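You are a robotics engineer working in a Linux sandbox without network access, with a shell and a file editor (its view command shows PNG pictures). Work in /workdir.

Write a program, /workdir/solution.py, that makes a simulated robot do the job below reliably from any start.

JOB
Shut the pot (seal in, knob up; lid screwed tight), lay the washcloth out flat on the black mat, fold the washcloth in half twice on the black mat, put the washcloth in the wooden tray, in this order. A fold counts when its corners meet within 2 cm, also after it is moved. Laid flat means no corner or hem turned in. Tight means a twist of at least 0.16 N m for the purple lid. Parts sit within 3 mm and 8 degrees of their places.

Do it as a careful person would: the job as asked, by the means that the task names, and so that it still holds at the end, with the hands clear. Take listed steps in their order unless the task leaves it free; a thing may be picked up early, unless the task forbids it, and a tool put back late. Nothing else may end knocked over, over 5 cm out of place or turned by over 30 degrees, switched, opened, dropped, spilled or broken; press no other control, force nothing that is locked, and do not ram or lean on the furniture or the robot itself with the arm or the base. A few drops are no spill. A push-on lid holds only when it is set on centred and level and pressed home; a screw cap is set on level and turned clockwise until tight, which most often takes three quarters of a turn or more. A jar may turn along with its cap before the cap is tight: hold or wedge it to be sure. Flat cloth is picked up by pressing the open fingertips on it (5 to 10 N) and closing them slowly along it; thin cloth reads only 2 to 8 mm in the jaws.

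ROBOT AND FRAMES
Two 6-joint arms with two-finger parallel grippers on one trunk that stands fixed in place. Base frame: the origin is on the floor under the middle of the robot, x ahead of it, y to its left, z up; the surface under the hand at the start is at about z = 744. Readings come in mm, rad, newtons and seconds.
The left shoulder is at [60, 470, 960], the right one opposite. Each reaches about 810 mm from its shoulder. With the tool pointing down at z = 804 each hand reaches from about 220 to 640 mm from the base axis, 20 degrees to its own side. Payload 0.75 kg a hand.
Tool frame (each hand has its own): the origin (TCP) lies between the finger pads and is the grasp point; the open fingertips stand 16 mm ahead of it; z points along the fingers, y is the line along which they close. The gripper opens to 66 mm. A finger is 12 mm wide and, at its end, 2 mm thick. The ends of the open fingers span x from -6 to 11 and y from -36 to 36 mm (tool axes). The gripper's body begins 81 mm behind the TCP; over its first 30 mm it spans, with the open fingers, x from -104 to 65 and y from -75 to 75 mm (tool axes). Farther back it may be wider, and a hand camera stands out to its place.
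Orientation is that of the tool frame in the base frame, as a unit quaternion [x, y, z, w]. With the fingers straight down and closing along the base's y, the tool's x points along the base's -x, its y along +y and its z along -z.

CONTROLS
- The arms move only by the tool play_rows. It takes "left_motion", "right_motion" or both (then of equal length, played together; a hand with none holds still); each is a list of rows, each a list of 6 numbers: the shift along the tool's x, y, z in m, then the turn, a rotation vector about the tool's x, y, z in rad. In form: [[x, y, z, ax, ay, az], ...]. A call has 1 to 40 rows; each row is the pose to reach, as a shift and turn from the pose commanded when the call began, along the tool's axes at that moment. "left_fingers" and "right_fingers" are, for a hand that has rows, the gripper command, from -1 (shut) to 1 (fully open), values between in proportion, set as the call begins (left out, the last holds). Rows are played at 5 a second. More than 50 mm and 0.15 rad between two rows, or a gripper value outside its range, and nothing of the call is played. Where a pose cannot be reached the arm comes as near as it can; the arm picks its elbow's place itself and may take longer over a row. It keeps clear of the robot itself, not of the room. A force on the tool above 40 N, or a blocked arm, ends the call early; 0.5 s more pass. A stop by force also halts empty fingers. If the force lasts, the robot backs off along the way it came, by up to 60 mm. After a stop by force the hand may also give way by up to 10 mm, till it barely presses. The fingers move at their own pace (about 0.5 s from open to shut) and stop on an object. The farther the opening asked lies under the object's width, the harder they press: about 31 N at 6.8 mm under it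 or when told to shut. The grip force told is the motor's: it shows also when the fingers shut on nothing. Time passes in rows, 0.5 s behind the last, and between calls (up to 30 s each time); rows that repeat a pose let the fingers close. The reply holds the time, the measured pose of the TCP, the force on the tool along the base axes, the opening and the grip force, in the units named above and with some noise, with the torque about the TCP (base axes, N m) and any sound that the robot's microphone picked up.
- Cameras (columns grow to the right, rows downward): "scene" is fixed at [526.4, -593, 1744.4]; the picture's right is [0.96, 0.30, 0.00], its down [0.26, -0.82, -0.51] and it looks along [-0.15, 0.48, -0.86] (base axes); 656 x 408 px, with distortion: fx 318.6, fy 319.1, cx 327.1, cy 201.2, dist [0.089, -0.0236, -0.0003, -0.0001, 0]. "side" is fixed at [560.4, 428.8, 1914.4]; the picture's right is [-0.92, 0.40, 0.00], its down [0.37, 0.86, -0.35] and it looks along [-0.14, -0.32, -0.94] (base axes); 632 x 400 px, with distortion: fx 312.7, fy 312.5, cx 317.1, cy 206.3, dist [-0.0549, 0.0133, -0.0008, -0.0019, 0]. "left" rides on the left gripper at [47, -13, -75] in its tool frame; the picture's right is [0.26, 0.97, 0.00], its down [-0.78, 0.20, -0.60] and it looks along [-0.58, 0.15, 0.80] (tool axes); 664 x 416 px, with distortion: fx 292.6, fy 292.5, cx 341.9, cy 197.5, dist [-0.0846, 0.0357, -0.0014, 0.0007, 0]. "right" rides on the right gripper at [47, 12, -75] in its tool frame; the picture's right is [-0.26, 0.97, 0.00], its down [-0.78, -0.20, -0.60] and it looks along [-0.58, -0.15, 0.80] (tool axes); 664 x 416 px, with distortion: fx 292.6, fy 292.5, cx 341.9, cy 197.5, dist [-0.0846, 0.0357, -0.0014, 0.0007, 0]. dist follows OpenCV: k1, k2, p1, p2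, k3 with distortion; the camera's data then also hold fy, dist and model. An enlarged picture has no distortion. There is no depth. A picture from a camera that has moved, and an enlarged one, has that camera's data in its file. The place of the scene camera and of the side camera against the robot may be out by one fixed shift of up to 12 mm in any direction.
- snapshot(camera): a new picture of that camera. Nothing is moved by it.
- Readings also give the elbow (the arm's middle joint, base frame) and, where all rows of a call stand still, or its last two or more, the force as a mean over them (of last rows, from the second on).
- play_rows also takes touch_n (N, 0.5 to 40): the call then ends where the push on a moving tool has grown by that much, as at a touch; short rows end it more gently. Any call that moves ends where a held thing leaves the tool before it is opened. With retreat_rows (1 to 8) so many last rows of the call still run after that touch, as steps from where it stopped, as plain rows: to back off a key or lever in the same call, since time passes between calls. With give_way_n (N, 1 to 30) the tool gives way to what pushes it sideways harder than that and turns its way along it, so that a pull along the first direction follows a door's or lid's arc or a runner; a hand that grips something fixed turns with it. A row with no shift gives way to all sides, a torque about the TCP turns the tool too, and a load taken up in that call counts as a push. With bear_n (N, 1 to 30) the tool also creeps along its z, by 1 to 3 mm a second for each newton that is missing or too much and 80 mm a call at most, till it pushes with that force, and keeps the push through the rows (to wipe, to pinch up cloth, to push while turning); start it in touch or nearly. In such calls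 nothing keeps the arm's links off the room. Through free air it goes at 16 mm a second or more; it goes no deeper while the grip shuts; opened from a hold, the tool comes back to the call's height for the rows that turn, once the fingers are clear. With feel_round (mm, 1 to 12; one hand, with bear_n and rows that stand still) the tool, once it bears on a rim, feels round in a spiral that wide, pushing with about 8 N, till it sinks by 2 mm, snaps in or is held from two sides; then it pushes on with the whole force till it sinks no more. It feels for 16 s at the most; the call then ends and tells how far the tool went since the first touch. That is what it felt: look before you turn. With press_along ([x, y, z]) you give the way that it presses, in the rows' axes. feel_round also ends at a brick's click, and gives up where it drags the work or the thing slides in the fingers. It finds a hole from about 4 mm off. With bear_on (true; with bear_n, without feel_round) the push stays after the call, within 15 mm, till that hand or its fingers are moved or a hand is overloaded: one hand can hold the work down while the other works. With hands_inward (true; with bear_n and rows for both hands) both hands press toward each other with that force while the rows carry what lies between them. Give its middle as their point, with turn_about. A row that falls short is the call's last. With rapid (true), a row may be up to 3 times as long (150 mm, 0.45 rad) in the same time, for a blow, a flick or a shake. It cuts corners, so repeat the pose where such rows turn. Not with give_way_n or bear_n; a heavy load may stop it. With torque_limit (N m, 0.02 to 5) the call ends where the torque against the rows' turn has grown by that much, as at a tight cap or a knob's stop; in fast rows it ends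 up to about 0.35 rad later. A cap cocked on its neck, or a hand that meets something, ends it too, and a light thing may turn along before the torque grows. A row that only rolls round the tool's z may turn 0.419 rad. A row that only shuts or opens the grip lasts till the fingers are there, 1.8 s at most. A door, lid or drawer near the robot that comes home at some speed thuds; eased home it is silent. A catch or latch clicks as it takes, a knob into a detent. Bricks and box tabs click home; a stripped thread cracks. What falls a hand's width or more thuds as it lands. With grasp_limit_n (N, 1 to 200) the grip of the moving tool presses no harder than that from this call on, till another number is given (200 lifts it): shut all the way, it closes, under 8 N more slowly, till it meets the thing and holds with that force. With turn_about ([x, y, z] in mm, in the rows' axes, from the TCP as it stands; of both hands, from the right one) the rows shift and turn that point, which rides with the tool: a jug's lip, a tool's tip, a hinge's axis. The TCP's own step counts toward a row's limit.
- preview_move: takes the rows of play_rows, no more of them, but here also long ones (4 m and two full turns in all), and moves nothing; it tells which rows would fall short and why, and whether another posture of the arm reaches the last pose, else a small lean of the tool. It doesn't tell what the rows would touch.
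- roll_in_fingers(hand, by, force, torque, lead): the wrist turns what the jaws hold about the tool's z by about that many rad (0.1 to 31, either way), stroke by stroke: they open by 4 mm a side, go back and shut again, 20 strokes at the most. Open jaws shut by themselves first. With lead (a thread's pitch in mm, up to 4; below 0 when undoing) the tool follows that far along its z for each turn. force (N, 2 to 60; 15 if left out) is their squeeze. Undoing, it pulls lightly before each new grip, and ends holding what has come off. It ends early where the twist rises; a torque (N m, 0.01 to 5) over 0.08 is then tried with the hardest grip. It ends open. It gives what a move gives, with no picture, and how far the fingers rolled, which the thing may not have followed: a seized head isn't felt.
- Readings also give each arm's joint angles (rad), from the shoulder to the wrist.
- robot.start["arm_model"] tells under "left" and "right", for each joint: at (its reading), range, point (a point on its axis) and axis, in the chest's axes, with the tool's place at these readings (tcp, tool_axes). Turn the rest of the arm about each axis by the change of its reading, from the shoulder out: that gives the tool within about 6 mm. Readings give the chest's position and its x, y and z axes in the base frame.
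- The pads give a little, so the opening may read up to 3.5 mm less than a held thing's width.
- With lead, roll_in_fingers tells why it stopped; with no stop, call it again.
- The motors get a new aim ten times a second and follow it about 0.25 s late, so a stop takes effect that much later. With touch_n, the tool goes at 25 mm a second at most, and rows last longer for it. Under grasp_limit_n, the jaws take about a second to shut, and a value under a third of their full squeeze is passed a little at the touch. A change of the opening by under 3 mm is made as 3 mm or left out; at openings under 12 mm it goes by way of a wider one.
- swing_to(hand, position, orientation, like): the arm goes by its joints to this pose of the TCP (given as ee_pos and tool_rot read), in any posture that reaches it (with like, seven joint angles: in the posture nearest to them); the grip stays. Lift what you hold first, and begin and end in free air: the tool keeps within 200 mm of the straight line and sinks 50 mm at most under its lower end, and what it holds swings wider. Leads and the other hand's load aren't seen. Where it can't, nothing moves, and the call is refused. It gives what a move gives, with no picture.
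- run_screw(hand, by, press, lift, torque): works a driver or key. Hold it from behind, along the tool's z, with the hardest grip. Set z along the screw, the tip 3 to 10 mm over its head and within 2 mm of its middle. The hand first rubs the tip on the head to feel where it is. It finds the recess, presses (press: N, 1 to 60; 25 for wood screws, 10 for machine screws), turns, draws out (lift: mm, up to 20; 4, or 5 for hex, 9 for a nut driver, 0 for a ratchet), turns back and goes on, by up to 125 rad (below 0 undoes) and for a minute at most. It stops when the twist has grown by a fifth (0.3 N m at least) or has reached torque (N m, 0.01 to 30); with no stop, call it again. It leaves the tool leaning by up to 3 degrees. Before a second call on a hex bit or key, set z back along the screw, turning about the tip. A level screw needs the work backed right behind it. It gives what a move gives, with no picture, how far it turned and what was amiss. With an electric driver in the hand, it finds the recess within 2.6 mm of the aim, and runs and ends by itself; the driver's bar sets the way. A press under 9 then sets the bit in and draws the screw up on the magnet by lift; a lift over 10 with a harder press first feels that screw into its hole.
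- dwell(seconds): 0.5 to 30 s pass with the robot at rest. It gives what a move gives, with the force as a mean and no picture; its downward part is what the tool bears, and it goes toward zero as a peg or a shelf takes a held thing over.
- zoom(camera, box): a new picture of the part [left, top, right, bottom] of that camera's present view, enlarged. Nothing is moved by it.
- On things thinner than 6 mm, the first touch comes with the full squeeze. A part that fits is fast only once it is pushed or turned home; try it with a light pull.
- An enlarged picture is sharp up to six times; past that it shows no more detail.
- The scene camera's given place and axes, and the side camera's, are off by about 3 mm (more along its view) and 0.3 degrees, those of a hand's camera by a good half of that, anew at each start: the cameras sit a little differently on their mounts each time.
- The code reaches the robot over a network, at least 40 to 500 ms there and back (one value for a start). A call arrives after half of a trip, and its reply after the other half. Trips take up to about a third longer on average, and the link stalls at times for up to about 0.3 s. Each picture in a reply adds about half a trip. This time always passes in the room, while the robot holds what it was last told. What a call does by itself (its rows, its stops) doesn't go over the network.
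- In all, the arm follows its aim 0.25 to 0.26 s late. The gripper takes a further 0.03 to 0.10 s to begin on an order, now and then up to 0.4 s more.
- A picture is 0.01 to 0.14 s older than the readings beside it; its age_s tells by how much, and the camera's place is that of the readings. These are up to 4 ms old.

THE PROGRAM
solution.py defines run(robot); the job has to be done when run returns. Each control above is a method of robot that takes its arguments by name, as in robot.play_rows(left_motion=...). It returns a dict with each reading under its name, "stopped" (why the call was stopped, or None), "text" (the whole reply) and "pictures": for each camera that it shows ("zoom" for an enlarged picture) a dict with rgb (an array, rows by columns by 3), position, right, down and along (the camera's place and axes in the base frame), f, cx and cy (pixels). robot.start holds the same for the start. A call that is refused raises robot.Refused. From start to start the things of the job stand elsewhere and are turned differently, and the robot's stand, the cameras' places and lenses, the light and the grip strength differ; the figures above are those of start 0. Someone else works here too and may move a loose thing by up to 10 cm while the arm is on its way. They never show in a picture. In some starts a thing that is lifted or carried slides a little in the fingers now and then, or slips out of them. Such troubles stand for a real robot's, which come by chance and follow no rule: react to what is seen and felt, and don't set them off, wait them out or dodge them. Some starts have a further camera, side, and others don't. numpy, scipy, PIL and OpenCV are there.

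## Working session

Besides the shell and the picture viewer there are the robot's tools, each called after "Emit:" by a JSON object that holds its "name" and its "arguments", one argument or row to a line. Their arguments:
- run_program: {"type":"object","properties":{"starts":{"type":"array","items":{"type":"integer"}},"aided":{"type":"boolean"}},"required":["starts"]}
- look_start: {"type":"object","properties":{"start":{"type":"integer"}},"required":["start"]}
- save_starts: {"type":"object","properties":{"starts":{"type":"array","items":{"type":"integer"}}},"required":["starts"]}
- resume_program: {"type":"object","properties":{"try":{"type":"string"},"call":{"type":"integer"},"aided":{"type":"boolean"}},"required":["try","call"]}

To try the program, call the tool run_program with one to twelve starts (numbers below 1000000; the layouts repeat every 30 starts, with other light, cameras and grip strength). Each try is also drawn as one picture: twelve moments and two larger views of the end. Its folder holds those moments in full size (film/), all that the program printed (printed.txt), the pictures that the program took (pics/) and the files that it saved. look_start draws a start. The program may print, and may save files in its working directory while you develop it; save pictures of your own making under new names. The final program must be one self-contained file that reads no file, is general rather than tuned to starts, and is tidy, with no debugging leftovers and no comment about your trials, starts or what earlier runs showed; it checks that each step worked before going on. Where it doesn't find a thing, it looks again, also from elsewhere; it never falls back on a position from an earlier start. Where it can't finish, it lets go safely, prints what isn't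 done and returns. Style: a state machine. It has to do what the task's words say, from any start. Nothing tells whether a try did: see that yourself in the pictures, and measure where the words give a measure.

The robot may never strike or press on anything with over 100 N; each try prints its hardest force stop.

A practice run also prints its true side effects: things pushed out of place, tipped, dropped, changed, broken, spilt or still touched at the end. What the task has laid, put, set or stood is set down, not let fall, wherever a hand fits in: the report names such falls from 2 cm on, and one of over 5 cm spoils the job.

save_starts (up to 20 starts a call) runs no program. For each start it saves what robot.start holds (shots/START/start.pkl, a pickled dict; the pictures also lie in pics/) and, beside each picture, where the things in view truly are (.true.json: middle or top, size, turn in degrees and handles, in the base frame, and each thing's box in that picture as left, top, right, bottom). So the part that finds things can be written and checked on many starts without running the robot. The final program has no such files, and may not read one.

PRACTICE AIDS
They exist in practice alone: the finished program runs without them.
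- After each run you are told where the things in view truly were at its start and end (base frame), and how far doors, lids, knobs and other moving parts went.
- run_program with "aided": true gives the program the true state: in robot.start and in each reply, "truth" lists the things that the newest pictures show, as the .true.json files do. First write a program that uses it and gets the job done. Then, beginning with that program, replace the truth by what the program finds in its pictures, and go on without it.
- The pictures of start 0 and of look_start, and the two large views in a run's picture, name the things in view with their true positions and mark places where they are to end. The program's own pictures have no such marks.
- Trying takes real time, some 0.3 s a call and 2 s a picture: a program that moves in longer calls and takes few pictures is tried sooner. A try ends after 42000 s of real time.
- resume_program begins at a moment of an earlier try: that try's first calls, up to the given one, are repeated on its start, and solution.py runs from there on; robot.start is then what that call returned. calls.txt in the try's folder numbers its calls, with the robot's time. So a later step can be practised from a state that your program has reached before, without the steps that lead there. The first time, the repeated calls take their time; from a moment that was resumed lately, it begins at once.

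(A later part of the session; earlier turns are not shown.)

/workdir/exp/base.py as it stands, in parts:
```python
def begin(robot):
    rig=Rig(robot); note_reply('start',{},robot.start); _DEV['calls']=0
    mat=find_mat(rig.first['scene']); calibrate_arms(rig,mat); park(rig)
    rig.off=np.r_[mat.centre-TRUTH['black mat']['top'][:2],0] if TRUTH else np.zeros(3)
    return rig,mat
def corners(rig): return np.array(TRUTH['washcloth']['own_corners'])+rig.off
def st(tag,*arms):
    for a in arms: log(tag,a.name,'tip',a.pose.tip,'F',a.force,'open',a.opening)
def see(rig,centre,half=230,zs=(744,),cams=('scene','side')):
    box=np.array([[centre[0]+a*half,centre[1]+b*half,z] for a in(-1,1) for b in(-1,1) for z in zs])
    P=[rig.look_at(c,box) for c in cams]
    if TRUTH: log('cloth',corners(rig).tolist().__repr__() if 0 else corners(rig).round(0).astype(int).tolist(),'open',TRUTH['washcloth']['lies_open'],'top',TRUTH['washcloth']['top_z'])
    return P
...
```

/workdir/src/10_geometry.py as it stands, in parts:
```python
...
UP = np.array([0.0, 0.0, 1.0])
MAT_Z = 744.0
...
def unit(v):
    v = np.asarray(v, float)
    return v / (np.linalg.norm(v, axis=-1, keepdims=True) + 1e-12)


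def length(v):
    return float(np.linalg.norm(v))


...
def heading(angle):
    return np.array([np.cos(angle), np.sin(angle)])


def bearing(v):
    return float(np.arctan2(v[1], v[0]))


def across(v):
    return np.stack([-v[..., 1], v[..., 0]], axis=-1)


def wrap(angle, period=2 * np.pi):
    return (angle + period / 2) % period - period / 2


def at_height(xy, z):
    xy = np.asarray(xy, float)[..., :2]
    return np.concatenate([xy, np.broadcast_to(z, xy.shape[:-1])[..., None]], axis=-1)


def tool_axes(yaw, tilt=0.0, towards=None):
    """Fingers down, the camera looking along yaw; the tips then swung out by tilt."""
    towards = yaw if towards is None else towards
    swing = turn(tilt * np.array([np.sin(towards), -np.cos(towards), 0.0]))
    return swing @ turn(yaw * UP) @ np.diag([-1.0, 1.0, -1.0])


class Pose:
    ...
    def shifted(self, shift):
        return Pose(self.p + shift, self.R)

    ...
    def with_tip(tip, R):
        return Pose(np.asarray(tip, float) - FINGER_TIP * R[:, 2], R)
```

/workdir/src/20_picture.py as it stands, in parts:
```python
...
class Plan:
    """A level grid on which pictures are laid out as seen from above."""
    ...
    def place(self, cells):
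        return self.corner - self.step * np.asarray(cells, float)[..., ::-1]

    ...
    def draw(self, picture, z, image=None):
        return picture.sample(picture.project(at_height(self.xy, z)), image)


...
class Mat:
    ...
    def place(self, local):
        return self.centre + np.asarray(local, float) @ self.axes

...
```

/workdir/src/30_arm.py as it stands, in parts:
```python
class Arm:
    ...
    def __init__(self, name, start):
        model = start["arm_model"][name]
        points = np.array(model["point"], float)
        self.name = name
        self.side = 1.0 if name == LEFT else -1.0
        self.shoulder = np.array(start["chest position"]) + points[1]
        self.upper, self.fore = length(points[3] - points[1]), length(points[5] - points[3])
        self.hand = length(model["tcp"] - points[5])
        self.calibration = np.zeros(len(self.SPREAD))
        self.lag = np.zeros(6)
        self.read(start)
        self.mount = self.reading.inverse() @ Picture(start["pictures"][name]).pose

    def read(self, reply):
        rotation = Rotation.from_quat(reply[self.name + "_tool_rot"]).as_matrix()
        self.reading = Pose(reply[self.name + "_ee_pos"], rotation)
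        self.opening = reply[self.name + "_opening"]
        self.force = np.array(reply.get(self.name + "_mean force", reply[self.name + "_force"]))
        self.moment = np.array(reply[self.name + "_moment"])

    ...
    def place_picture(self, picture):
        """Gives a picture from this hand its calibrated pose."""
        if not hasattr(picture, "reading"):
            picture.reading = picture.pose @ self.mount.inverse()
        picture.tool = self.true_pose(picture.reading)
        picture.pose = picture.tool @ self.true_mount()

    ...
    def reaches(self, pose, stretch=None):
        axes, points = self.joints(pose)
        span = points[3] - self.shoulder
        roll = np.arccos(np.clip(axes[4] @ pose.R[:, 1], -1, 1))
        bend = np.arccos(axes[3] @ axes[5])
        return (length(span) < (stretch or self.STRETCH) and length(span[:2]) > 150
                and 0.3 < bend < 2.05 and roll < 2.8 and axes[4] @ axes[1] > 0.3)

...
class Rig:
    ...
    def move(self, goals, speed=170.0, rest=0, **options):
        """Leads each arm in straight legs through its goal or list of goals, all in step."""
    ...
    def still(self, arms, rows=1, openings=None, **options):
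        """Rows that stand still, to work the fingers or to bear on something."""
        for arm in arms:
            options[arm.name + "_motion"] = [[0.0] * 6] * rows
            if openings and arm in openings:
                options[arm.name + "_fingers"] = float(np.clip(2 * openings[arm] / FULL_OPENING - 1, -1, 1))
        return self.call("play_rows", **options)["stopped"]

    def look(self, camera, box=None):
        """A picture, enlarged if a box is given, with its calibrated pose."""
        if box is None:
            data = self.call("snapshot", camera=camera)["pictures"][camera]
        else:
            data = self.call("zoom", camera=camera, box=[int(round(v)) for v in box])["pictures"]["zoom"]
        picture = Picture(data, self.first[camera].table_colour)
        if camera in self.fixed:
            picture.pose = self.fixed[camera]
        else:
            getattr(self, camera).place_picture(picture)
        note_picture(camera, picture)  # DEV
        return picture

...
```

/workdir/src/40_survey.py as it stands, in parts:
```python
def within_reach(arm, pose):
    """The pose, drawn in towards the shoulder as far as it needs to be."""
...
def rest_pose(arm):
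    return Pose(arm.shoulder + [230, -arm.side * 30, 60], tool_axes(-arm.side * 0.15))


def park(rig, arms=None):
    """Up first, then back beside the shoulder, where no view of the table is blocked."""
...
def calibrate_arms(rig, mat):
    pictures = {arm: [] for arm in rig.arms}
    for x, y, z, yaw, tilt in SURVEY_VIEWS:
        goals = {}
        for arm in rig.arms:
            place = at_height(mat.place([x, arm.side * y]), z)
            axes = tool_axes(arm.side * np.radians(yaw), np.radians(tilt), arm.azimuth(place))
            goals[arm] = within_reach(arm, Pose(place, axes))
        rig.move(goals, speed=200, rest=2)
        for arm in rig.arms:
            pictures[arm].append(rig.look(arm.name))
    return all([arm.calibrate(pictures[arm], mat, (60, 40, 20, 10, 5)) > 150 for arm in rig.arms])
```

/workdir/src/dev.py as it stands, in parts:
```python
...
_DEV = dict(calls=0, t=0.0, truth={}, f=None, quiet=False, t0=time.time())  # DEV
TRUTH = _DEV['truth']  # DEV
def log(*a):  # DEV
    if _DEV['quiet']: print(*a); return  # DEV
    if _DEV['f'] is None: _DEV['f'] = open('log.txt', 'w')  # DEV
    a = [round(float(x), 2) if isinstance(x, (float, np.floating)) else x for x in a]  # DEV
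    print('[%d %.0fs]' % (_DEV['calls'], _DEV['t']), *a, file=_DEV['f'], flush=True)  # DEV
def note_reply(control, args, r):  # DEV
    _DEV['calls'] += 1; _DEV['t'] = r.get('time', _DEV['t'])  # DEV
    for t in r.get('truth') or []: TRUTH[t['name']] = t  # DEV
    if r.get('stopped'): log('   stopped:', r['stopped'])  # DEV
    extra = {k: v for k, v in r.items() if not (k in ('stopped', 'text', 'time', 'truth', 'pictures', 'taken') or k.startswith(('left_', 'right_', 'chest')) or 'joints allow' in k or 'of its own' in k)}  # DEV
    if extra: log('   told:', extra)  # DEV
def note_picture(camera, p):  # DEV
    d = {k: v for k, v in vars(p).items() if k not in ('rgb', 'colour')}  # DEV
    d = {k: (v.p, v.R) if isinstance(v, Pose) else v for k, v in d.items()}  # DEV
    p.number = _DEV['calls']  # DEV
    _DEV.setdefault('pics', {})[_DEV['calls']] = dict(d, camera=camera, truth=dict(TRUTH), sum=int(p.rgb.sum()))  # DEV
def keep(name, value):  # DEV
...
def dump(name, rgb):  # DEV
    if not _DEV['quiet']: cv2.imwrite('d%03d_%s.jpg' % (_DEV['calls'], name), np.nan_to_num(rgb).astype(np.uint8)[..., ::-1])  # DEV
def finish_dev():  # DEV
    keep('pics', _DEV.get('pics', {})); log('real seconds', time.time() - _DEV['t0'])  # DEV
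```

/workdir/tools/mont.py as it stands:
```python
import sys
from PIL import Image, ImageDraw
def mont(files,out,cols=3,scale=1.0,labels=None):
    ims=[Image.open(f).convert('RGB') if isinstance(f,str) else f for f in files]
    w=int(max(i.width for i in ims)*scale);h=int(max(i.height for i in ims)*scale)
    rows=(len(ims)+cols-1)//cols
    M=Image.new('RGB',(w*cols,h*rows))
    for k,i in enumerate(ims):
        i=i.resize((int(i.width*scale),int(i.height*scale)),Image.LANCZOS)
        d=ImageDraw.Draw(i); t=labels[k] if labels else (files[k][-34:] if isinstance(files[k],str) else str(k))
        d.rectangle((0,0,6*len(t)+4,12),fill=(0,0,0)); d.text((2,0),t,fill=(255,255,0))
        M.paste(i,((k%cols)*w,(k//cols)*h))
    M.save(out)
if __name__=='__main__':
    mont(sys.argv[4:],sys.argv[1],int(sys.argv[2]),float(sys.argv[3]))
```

```bash
cd /workdir; cat > show <<'E'
#!/bin/bash
# show RUNDIR firstcall lastcall [cols] [scale] : montage of pictures
cd /workdir; f=$(ls $1/pics/*.png | awk -F/ -v a=$2 -v b=$3 '{n=$NF+0; if(n>=a&&n<=b)print}')
python3 tools/mont.py viz/a.png ${4:-4} ${5:-0.7} $f
E
chmod +x show; cat runs/007_start0/log.txt; grep -v calibrate runs/007_start8/log.txt; ./show runs/007_start0 17 999
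```

```text
[1 0s]    told: {'arm_model': {'left': {'at': [0.5215, -0.23213, 0.0, 1.86837, -0.0014, 1.51826, 0.51801], 'range': [[-3.05433, 3.05433], [-1.81514, 1.22173], [0.0, 0.0], [0.03491, 3.10669], [-3.05433, 3.05433], [-1.8326, 2.19911], [-3.05433, 3.05433]], 'point': [[60.0, 470.0, -48.0], [60.0, 470.0, 0.0], [60.0, 470.0, 0.0], [50.4, 475.5, 305.7], [223.4, 376.1, 292.6], [310.0, 326.4, 286.0], [308.9, 327.2, 181.3]], 'axis': [[0.0, 0.0, -1.0], [0.4981, 0.8671, 0.0], [0.0, 0.0, 0.0], [0.4981, 0.8671, 0.0], [-0.8653, 0.497, 0.0654], [0.4982, 0.8671, 0.0014], [0.0105, -0.0077, 0.9999]], 'slides': [False, False, False, False, False, False, False], 'tcp': [307.9, 327.9, 86.3], 'tool_axes': [[-0.9999, 0.0027, 0.0097], [0.0028, 1.0, 0.0076], [-0.0097, 0.0077, -0.9999]]}, 'right': {'at': [1.13377, 0.70913, 0.0, 0.80512, 0.0, 1.64445, 1.12905], 'range': [[-3.05433, 3.05433], [-1.81514, 1.22173], [0.0, 0.0], [0.03491, 3.10669], [-3.05433, 3.05433], [-1.8326, 2.19911], [-3.05433, 3.05433]], 'point': [[60.0, -470.0, -48.1], [60.0, -470.0, 0.0], [60.0, -470.0, 0.0], [161.8, -252.1, 188.9], [246.3, -71.2, 200.2], [288.6, 19.3, 205.9], [287.8, 17.7, 101.1]], 'axis': [[0.0, 0.0, 1.0], [-0.906, 0.4232, 0.0], [0.0, 0.0, 0.0], [-0.906, 0.4232, 0.0], [0.4226, 0.9046, 0.0565], [-0.906, 0.4232, 0.0], [-0.0072, -0.0156, -0.9999]], 'slides': [False, False, False, False, False, False, False], 'tcp': [287.2, 16.2, 6.1], 'tool_axes': [[-1.0, -0.0038, 0.0065], [-0.0039, 0.9999, -0.0156], [-0.0064, -0.0156, -0.9999]]}}}
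[18 20s] calibrate left 593 593 0.17 [ 0.6  0.4 -1.1 -0.  -1.2 -3.2 -0.2 -0.1 -0. ] [-27.2  -2.2  -3.    2.8   1.7] [-0.1 -0.2 -0. ] [ 2.3 -0.9 -0.1]
[18 20s] calibrate right 607 607 0.16 [ 1.3  0.2 -0.5 -2.  -3.3 -0.7 -0.1 -0.  -0.1] [-20.5  -7.7  -2.8   3.1   1. ] [-0.1 -0.2 -0. ] [0.9 1.4 1. ]
[21 25s] cloth [[556, 471, 741], [592, 386, 741], [488, 543, 741], [524, 623, 746]] open 0.3 top 796.0
[22 29s] over left tip [523.1 610.8 750.4] F [0.7 0.1 2.3] open 40.2
[23 31s] bear left tip [524.4 610.8 743.9] F [-0.6 -0.2  7.5] open 40.2
[24 34s] shut left tip [526.9 604.5 744.7] F [ 0.6 -2.   9. ] open 2.7
[27 34s] cloth [[555, 471, 741], [595, 385, 741], [492, 554, 741], [525, 602, 742]] open 0.3 top 796.0
[28 36s] up left tip [522.3 608.6 778.6] F [ 0.6  0.1 -3.3] open 2.7
[30 43s] hang left tip [ 379.4  140.3 1108.1] F [-4.   3.8 -3.7] open 2.7
[32 43s] cloth [[358, 161, 835], [364, 92, 782], [426, 172, 975], [384, 163, 1101]] open 0.13 top 1130.0
[33 43s] 127.29
[37 52s] cloth [[409, 49, 748], [404, -73, 745], [392, 183, 745], [425, 254, 758]] open 0.41 top 787.0
[41 57s] cloth [[408, 48, 748], [404, -74, 745], [392, 183, 745], [427, 256, 754]] open 0.42 top 786.0
[41 57s] real seconds 177.93
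[1 0s]    told: {'arm_model': {'left': {'at': [0.44768, -0.37333, 0.0, 1.84551, -0.0007, 1.68285, 0.44646], 'range': [[-3.05433, 3.05433], [-1.81514, 1.22173], [0.0, 0.0], [0.03491, 3.10669], [-3.05433, 3.05433], [-1.8326, 2.19911], [-3.05433, 3.05433]], 'point': [[60.0, 470.0, -48.0], [60.0, 470.0, 0.0], [60.0, 470.0, 0.0], [11.3, 493.4, 301.1], [190.8, 407.2, 320.8], [280.5, 364.1, 330.6], [279.2, 364.8, 225.9]], 'axis': [[0.0, 0.0, -1.0], [0.4329, 0.9014, 0.0], [0.0, 0.0, 0.0], [0.4329, 0.9014, 0.0], [-0.8971, 0.4308, -0.0985], [0.4328, 0.9015, 0.0007], [0.0117, -0.0064, 0.9999]], 'slides': [False, False, False, False, False, False, False], 'tcp': [278.2, 365.4, 130.9], 'tool_axes': [[-0.9999, 0.0004, 0.0109], [0.0004, 1.0, 0.0064], [-0.0109, 0.0064, -0.9999]]}, 'right': {'at': [1.16152, 0.9348, 0.0, 0.38188, -0.00017, 1.84254, 1.15646], 'range': [[-3.05433, 3.05433], [-1.81514, 1.22173], [0.0, 0.0], [0.03491, 3.10669], [-3.05433, 3.05433], [-1.8326, 2.19911], [-3.05433, 3.05433]], 'point': [[60.0, -470.0, -48.1], [60.0, -470.0, 0.0], [60.0, -470.0, 0.0], [170.1, -216.1, 130.3], [247.2, -38.5, 180.5], [285.7, 50.2, 205.7], [285.0, 48.5, 100.9]], 'axis': [[0.0, 0.0, 1.0], [-0.9174, 0.398, 0.0], [0.0, 0.0, 0.0], [-0.9174, 0.398, 0.0], [0.3852, 0.8879, 0.2514], [-0.9174, 0.398, -0.0002], [-0.0069, -0.0163, -0.9998]], 'slides': [False, False, False, False, False, False, False], 'tcp': [284.4, 47.0, 6.0], 'tool_axes': [[-1.0, -0.0041, 0.0062], [-0.0042, 0.9999, -0.0163], [-0.0061, -0.0163, -0.9998]]}}}
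[21 23s] cloth [[508, 397, 743], [547, 299, 748], [418, 445, 741], [420, 532, 748]] open 0.29 top 797.0
[22 26s] over left tip [423.8 521.1 753.7] F [1.3 0.9 1.9] open 40.0
[23 28s] bear left tip [424.4 521.2 739.5] F [-1.   0.3  6.4] open 40.0
[24 30s] shut left tip [424.5 529.  739.5] F [-0.1  3.9  7.5] open 0.4
[27 30s] cloth [[508, 397, 743], [547, 299, 748], [418, 445, 741], [428, 524, 741]] open 0.3 top 797.0
[28 32s] up left tip [423.  521.1 776.2] F [-0.2 -0.7 -3.2] open 0.4
[30 39s] hang left tip [ 339.6   97.1 1110.6] F [-3.1  4.8 -4.2] open 0.4
[32 39s] cloth [[378, 109, 842], [342, 54, 745], [342, 39, 879], [346, 90, 1112]] open 0.13 top 1127.0
[33 39s] 98.82
[37 47s] cloth [[406, 11, 745], [349, -60, 745], [437, -37, 761], [378, 179, 768]] open 0.34 top 817.0
[41 52s] cloth [[406, 11, 745], [349, -60, 745], [437, -37, 761], [365, 173, 745]] open 0.36 top 809.0
[41 52s] real seconds 143.28
```

View /workdir/viz/a.png

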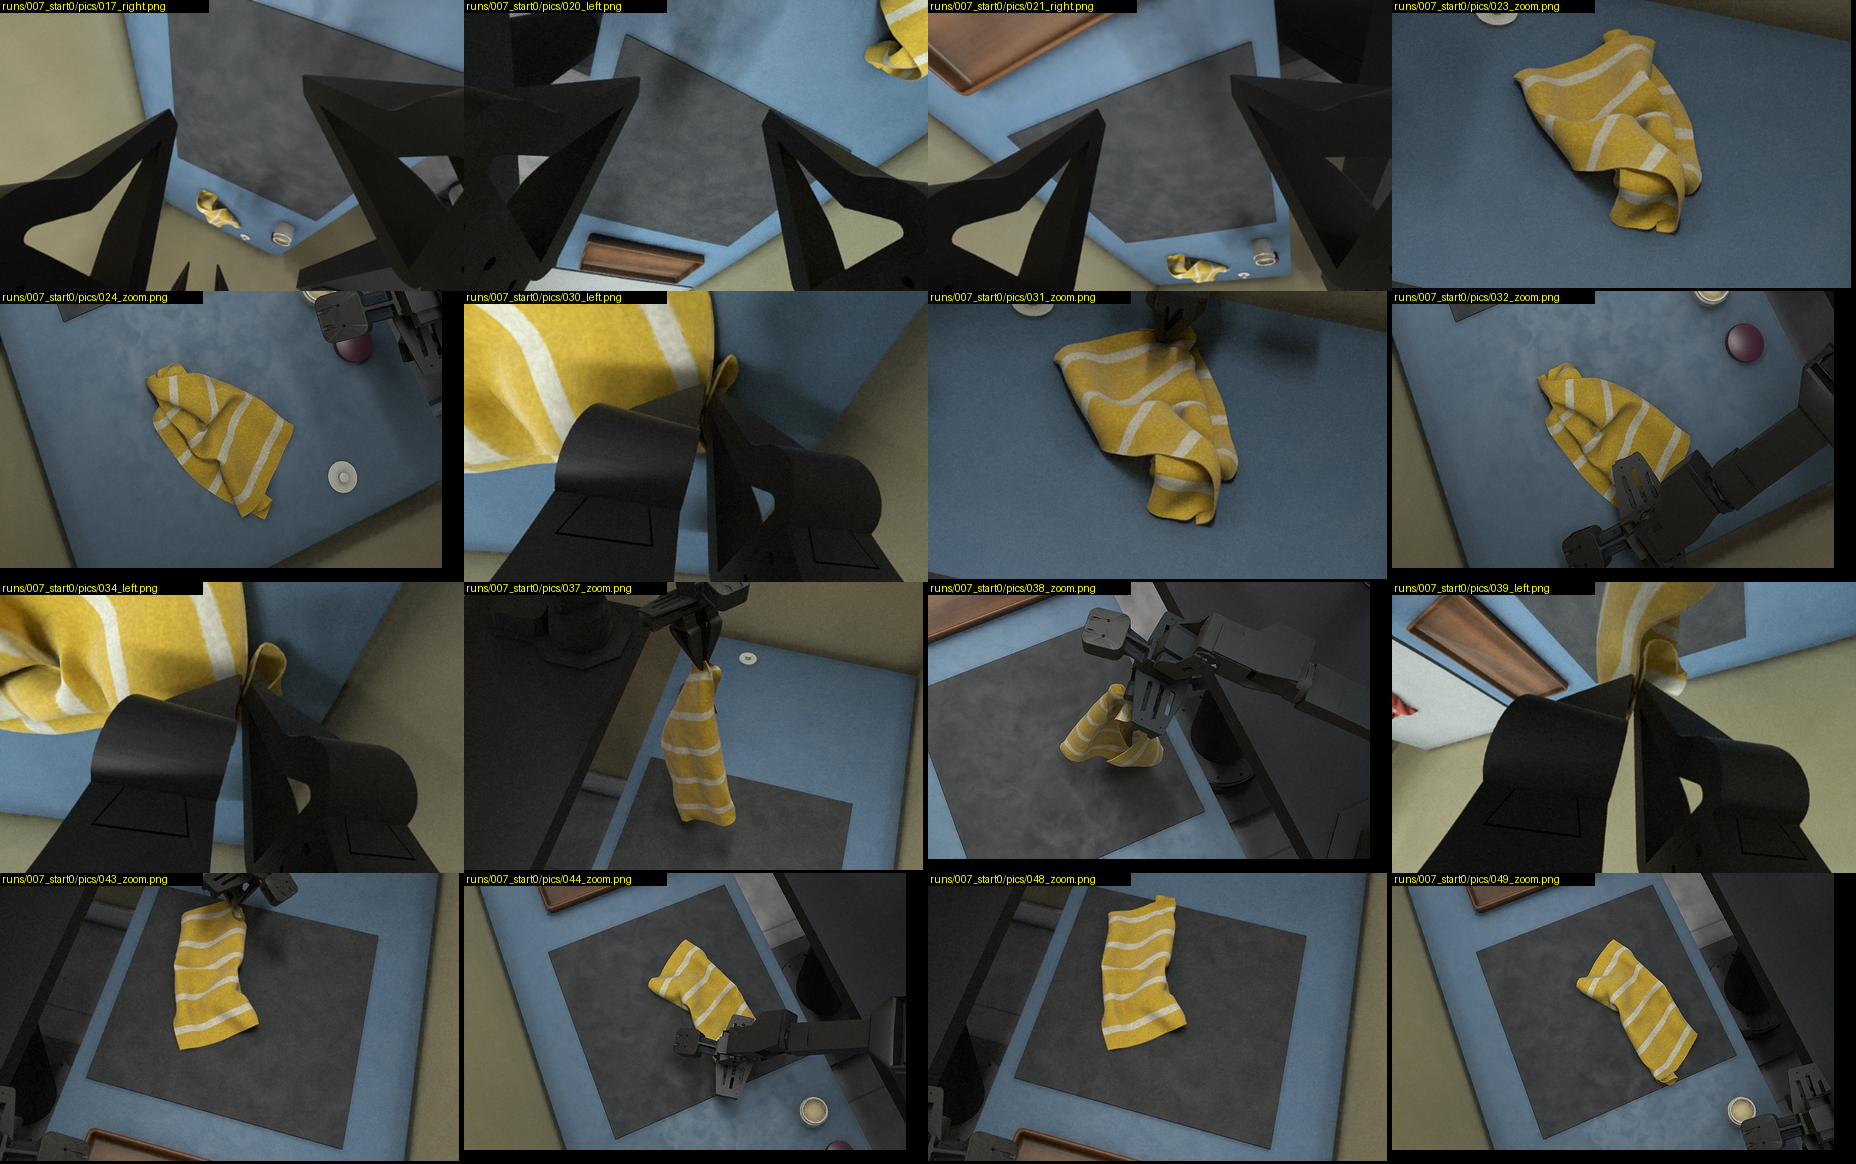

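```bash
cd /workdir
sed -i "s/'pictures', 'taken')/'pictures', 'taken', 'arm_model')/" src/dev.py
cat > src/60_clothview.py <<'E'
CLOTH_SIDE = 300.0
CLOTH_Z = MAT_Z + 1.5


def disc(radius):
    size = 2 * int(round(radius)) + 1
    return cv2.getStructuringElement(cv2.MORPH_ELLIPSE, (size, size))


def yellowness(colour):
    return -0.5 * colour[..., 0] + 2 * colour[..., 1]


def finger_mask(pictures):
    """Pixels that are dark in all of a hand's pictures."""
    light = np.sort([picture.colour[..., 2] for picture in pictures], axis=0)[-2]
    return cv2.dilate((light < -0.85).astype(np.uint8), disc(5)).astype(np.float32)


class ClothView:
    """The cloth as several pictures show it from above."""

    def __init__(self, plan, pictures, z=CLOTH_Z):
        self.plan = plan
        self.masks, self.seen, self.stripes = [], [], []
        for picture in pictures:
            colour = plan.draw(picture, z)
            seen = np.isfinite(colour[..., 0])
            if getattr(picture, "fingers", None) is not None:
                seen &= plan.draw(picture, z, picture.fingers) < 0.5
            yellow = ((yellowness(colour) > 0.62) & seen).astype(np.uint8)
            yellow = cv2.morphologyEx(yellow, cv2.MORPH_OPEN, disc(2 / plan.step))
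            mask = cv2.morphologyEx(yellow, cv2.MORPH_CLOSE, disc(16 / plan.step)) > 0
            self.masks.append(mask)
            self.seen.append(seen)
            self.stripes.append(mask & (yellow == 0))
        masks, seen = np.array(self.masks), np.array(self.seen)
        mask = (masks & seen).any(axis=0) & (masks | ~seen).all(axis=0)
        contours = cv2.findContours(mask.astype(np.uint8), cv2.RETR_EXTERNAL, cv2.CHAIN_APPROX_NONE)[0]
        contour = max(contours, key=cv2.contourArea)
        self.area = cv2.contourArea(contour) * plan.step ** 2
        self.mask = cv2.drawContours(np.zeros(plan.shape, np.uint8), [contour], -1, 1, -1) > 0
        outline = plan.place(contour[:, 0])
        outline = np.mean([np.roll(outline, k, axis=0) for k in range(-2, 3)], axis=0)
        run = np.r_[0, np.cumsum(np.linalg.norm(np.diff(outline, axis=0, append=outline[:1]), axis=1))]
        marks = np.arange(0, run[-1], 2.0)
        self.outline = np.column_stack([np.interp(marks, run[:-1], c, period=run[-1]) for c in outline.T])
        self.middle = plan.xy[self.mask].mean(axis=0)
        dump('view', np.hstack([plan.draw(p, z, p.rgb.astype(np.float32)) * (0.5 + 0.5 * s[..., None]) + 255 * (cv2.morphologyEx(self.mask.astype(np.uint8), cv2.MORPH_GRADIENT, disc(1))[..., None] * [1, 0, 0]) * 0 for p, s in zip(pictures, self.seen)]))  # DEV

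    def along(self, index, distance):
        return self.outline[(index + np.round(np.asarray(distance) / 2).astype(int)) % len(self.outline)]


E
python3 - <<'E'
import re
s=open('/workdir/src/40_survey.py').read()
s=s.replace("    return all([arm.calibrate","    for arm in rig.arms:\n        arm.fingers = finger_mask(pictures[arm])\n    return all([arm.calibrate")
open('/workdir/src/40_survey.py','w').write(s)
s=open('/workdir/src/30_arm.py').read()
s=s.replace("""            getattr(self, camera).place_picture(picture)
""","""            getattr(self, camera).place_picture(picture)
            picture.fingers = getattr(self, camera).fingers if box is None else None
""").replace("        self.lag = np.zeros(6)\n","        self.lag = np.zeros(6)\n        self.fingers = None\n")
open('/workdir/src/30_arm.py','w').write(s)
s=open('/workdir/src/dev.py').read()
s=s.replace("not in ('rgb', 'colour')}","not in ('rgb', 'colour', 'fingers')}").replace("sum=int(p.rgb.sum()))","rgb=cv2.imencode('.png', p.rgb)[1] if _DEV.get('keep') else None, fingers=cv2.imencode('.png', p.fingers.astype(np.uint8))[1] if getattr(p, 'fingers', None) is not None else None)")
open('/workdir/src/dev.py','w').write(s)
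E
cat > src/65_clothmoves.py <<'E'
def carry_pose(arm, tip, yaw, least_tilt=0.0):
    """Fingertips at tip, swung out from the shoulder no more than reach demands."""
    for tilt in np.arange(least_tilt, 1.6, 0.03):
        pose = Pose.with_tip(tip, tool_axes(yaw, tilt, arm.azimuth(tip)))
        if arm.reaches(pose, arm.STRETCH - 10):
            return pose
    return None


def pinch_pose(arm, tip, yaw, freedom=0.0):
    """Both fingertips level at tip, closing across yaw give or take freedom; None if out of reach."""
    best, best_cost = None, np.inf
    azimuth = arm.azimuth(tip)
    for change in np.arange(-freedom, freedom + 0.01, 0.1) if freedom else [0.0]:
        turned = azimuth + wrap(yaw + change - azimuth, np.pi)
        for tilt in np.arange(0.0, 0.8, 0.04):
            pose = Pose.with_tip(tip, tool_axes(turned, tilt))
            if arm.reaches(pose):
                cost = 2 * tilt ** 2 + change ** 2
                if cost < best_cost:
                    best, best_cost = pose, cost
                    best.yaw = turned
                break
    return best


def watch_pose(arm, target, height=450.0, away=290.0):
    """The camera sees target between the open fingers."""
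    azimuth = arm.azimuth(target)
    for away in np.arange(away, 500, 10):
        tilt = np.arctan2(away, height) - 0.52
        axes = tool_axes(azimuth + arm.side * 0.27, tilt, azimuth)
        pose = Pose(at_height(target[:2] - away * heading(azimuth), MAT_Z + height) - axes @ arm.mount.p, axes)
        if arm.reaches(pose):
            break
    return pose


E
cat > exp/c2.py <<'E'
def watch(rig,arms,target):
    rig.move({a:[within_reach(a,Pose(at_height(a.pose.p,max(a.pose.p[2],860)),a.pose.R)),watch_pose(a,target)] for a in arms},speed=200,rest=2,openings={a:66 for a in arms})
    P=[rig.look(a.name) for a in arms]
    if TRUTH: log('cloth',corners(rig).round(0).astype(int).tolist(),'open',TRUTH['washcloth']['lies_open'],'top',TRUTH['washcloth']['top_z'])
    return ClothView(Plan(target,(280,320),2),P)
def pinch2(rig,goals,opening=44,force=6):
    rig.move({a:[within_reach(a,P.shifted([0,0,90])),P.shifted([0,0,20]),P.shifted([0,0,8])] for a,P in goals.items()},openings={a:opening for a in goals})
    for a in goals:
        d=(a.pose.R.T@-UP).tolist()
        rig.still([a],5,bear_n=force,press_along=d); st('bear',a)
        rig.still([a],3,{a:0},bear_n=force,press_along=d,grasp_limit_n=30); st('shut',a)
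        a.yaw=goals[a].yaw
def lead(rig,tracks,speed=150,**kw):
    goals={}
    for a,tr in tracks.items():
        goals[a]=[]
        for tip,yaw in tr:
            tip=np.array(tip,float)
            while (P:=carry_pose(a,tip,yaw)) is None: tip=tip+8*unit(a.shoulder-tip)
            goals[a].append(P); a.yaw=yaw
    rig.move(goals,speed=speed,**kw)
def seg(a,b,ya,yb,n): return [(np.array(a)+(np.array(b)-a)*i/n,ya+(yb-ya)*i/n) for i in range(1,n+1)]
def trail(rig,mat,a,over):
    S=at_height(mat.place([-170,-a.side*150]),MAT_Z+430); E=mat.place([90,a.side*190])
    E=a.shoulder[:2]+unit(E-a.shoulder[:2])*min(680,length(E-a.shoulder[:2]))
    t=a.pose.tip; y=a.azimuth(S)*.8
    U=at_height(over,MAT_Z+400)
    lead(rig,{a:[(t+[0,0,40],a.yaw)]+seg(t+[0,0,40],U,a.yaw,a.yaw,4)+seg(U,S,a.yaw,y,4)},speed=200,rest=3)
    see(rig,a.pose.p,120,(760,1180),cams=('scene',))
    S=a.pose.tip; M=at_height(S[:2]+.85*(E-S[:2]),MAT_Z+60)
    lead(rig,{a:seg(S,M,y,y,6)+[(at_height(E,MAT_Z+20),y)]},speed=150,rest=1); st('trailed',a)
def release(rig,arms):
    rig.still(arms,2,{a:40 for a in arms})
def tailcorner(v,head):
    i=int(np.argmax(np.linalg.norm(v.outline-head[:2],axis=1)))
    d1=unit(v.along(i,50)-v.along(i,10)); d2=unit(v.along(i,-50)-v.along(i,-10))
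    log('tail',v.outline[i],'angle',np.degrees(np.arccos(d1@d2)),'to head',np.degrees(np.arccos(d1@unit(head[:2]-v.outline[i]))),'len',length(head[:2]-v.outline[i]))
    return i,d1,d2
def run(robot):
  try:
    rig,mat=begin(robot); L,R=rig.arms; _DEV['keep']=True
    rig.move({R:within_reach(R,Pose(rest_pose(R).p,rest_pose(R).R))})
    c=np.array(TRUTH['washcloth']['centre'])+rig.off
    v=watch(rig,[L],c)
    i=int(np.argmax(v.outline@unit([0.3,-1]))); p=v.outline[i]; d=unit(v.middle-p)
    pinch2(rig,{L:pinch_pose(L,at_height(p+18*d,748),bearing(d),1.2)})
    trail(rig,mat,L,v.middle); head=L.pose.tip; release(rig,[L])
    v=watch(rig,[L,R],mat.centre); i,d1,d2=tailcorner(v,head)
    k=max((1,-1),key=lambda k:length(v.along(i,k*110)-v.outline[i])); q=v.along(i,k*85); t=unit(v.along(i,k*100)-v.along(i,k*70)); n=across(t)*np.sign(across(t)@(d1+d2))
    park(rig,[L])
    pinch2(rig,{R:pinch_pose(R,at_height(q+8*n,745),bearing(t),1.2)},opening=36)
    trail(rig,mat,R,v.middle); head=R.pose.tip
    v=watch(rig,[L],mat.centre); i,d1,d2=tailcorner(v,head); b=unit(d1+d2)
    pinch2(rig,{L:pinch_pose(L,at_height(v.outline[i]+24*b,745),bearing(b),.8)},opening=50)
    W=length(L.pose.tip-R.pose.tip)-10; log('W',W)
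    def both(x,z): return {a:at_height(mat.place([x,a.side*W/2]),MAT_Z+z) for a in rig.arms}
    A=both(-200,270); B=both(60,40); C=both(100,15)
    yl=L.yaw+wrap(bearing((L.pose.tip-R.pose.tip))-np.pi/2)*-1; yr=R.yaw+wrap(bearing((L.pose.tip-R.pose.tip))-np.pi/2)*-1
    Y={L:np.clip(yl,-2.2,1.0),R:np.clip(yr,-1.0,2.2)}
    lead(rig,{a:seg(a.pose.tip,at_height(a.pose.tip,MAT_Z+250),a.yaw,a.yaw,2)+seg(at_height(a.pose.tip,MAT_Z+250),A[a],a.yaw,Y[a],3) for a in rig.arms},rest=3)
    see(rig,mat.place([-200,0]),200,(760,1050),cams=('scene',))
    lead(rig,{a:seg(A[a],B[a],Y[a],Y[a],4)+[(C[a],Y[a])] for a in rig.arms},rest=1)
    release(rig,rig.arms); v=watch(rig,[L,R],mat.centre)
  finally: finish_dev()
E
./mk exp/base.py exp/c2.py
```

```text
(no output)
```

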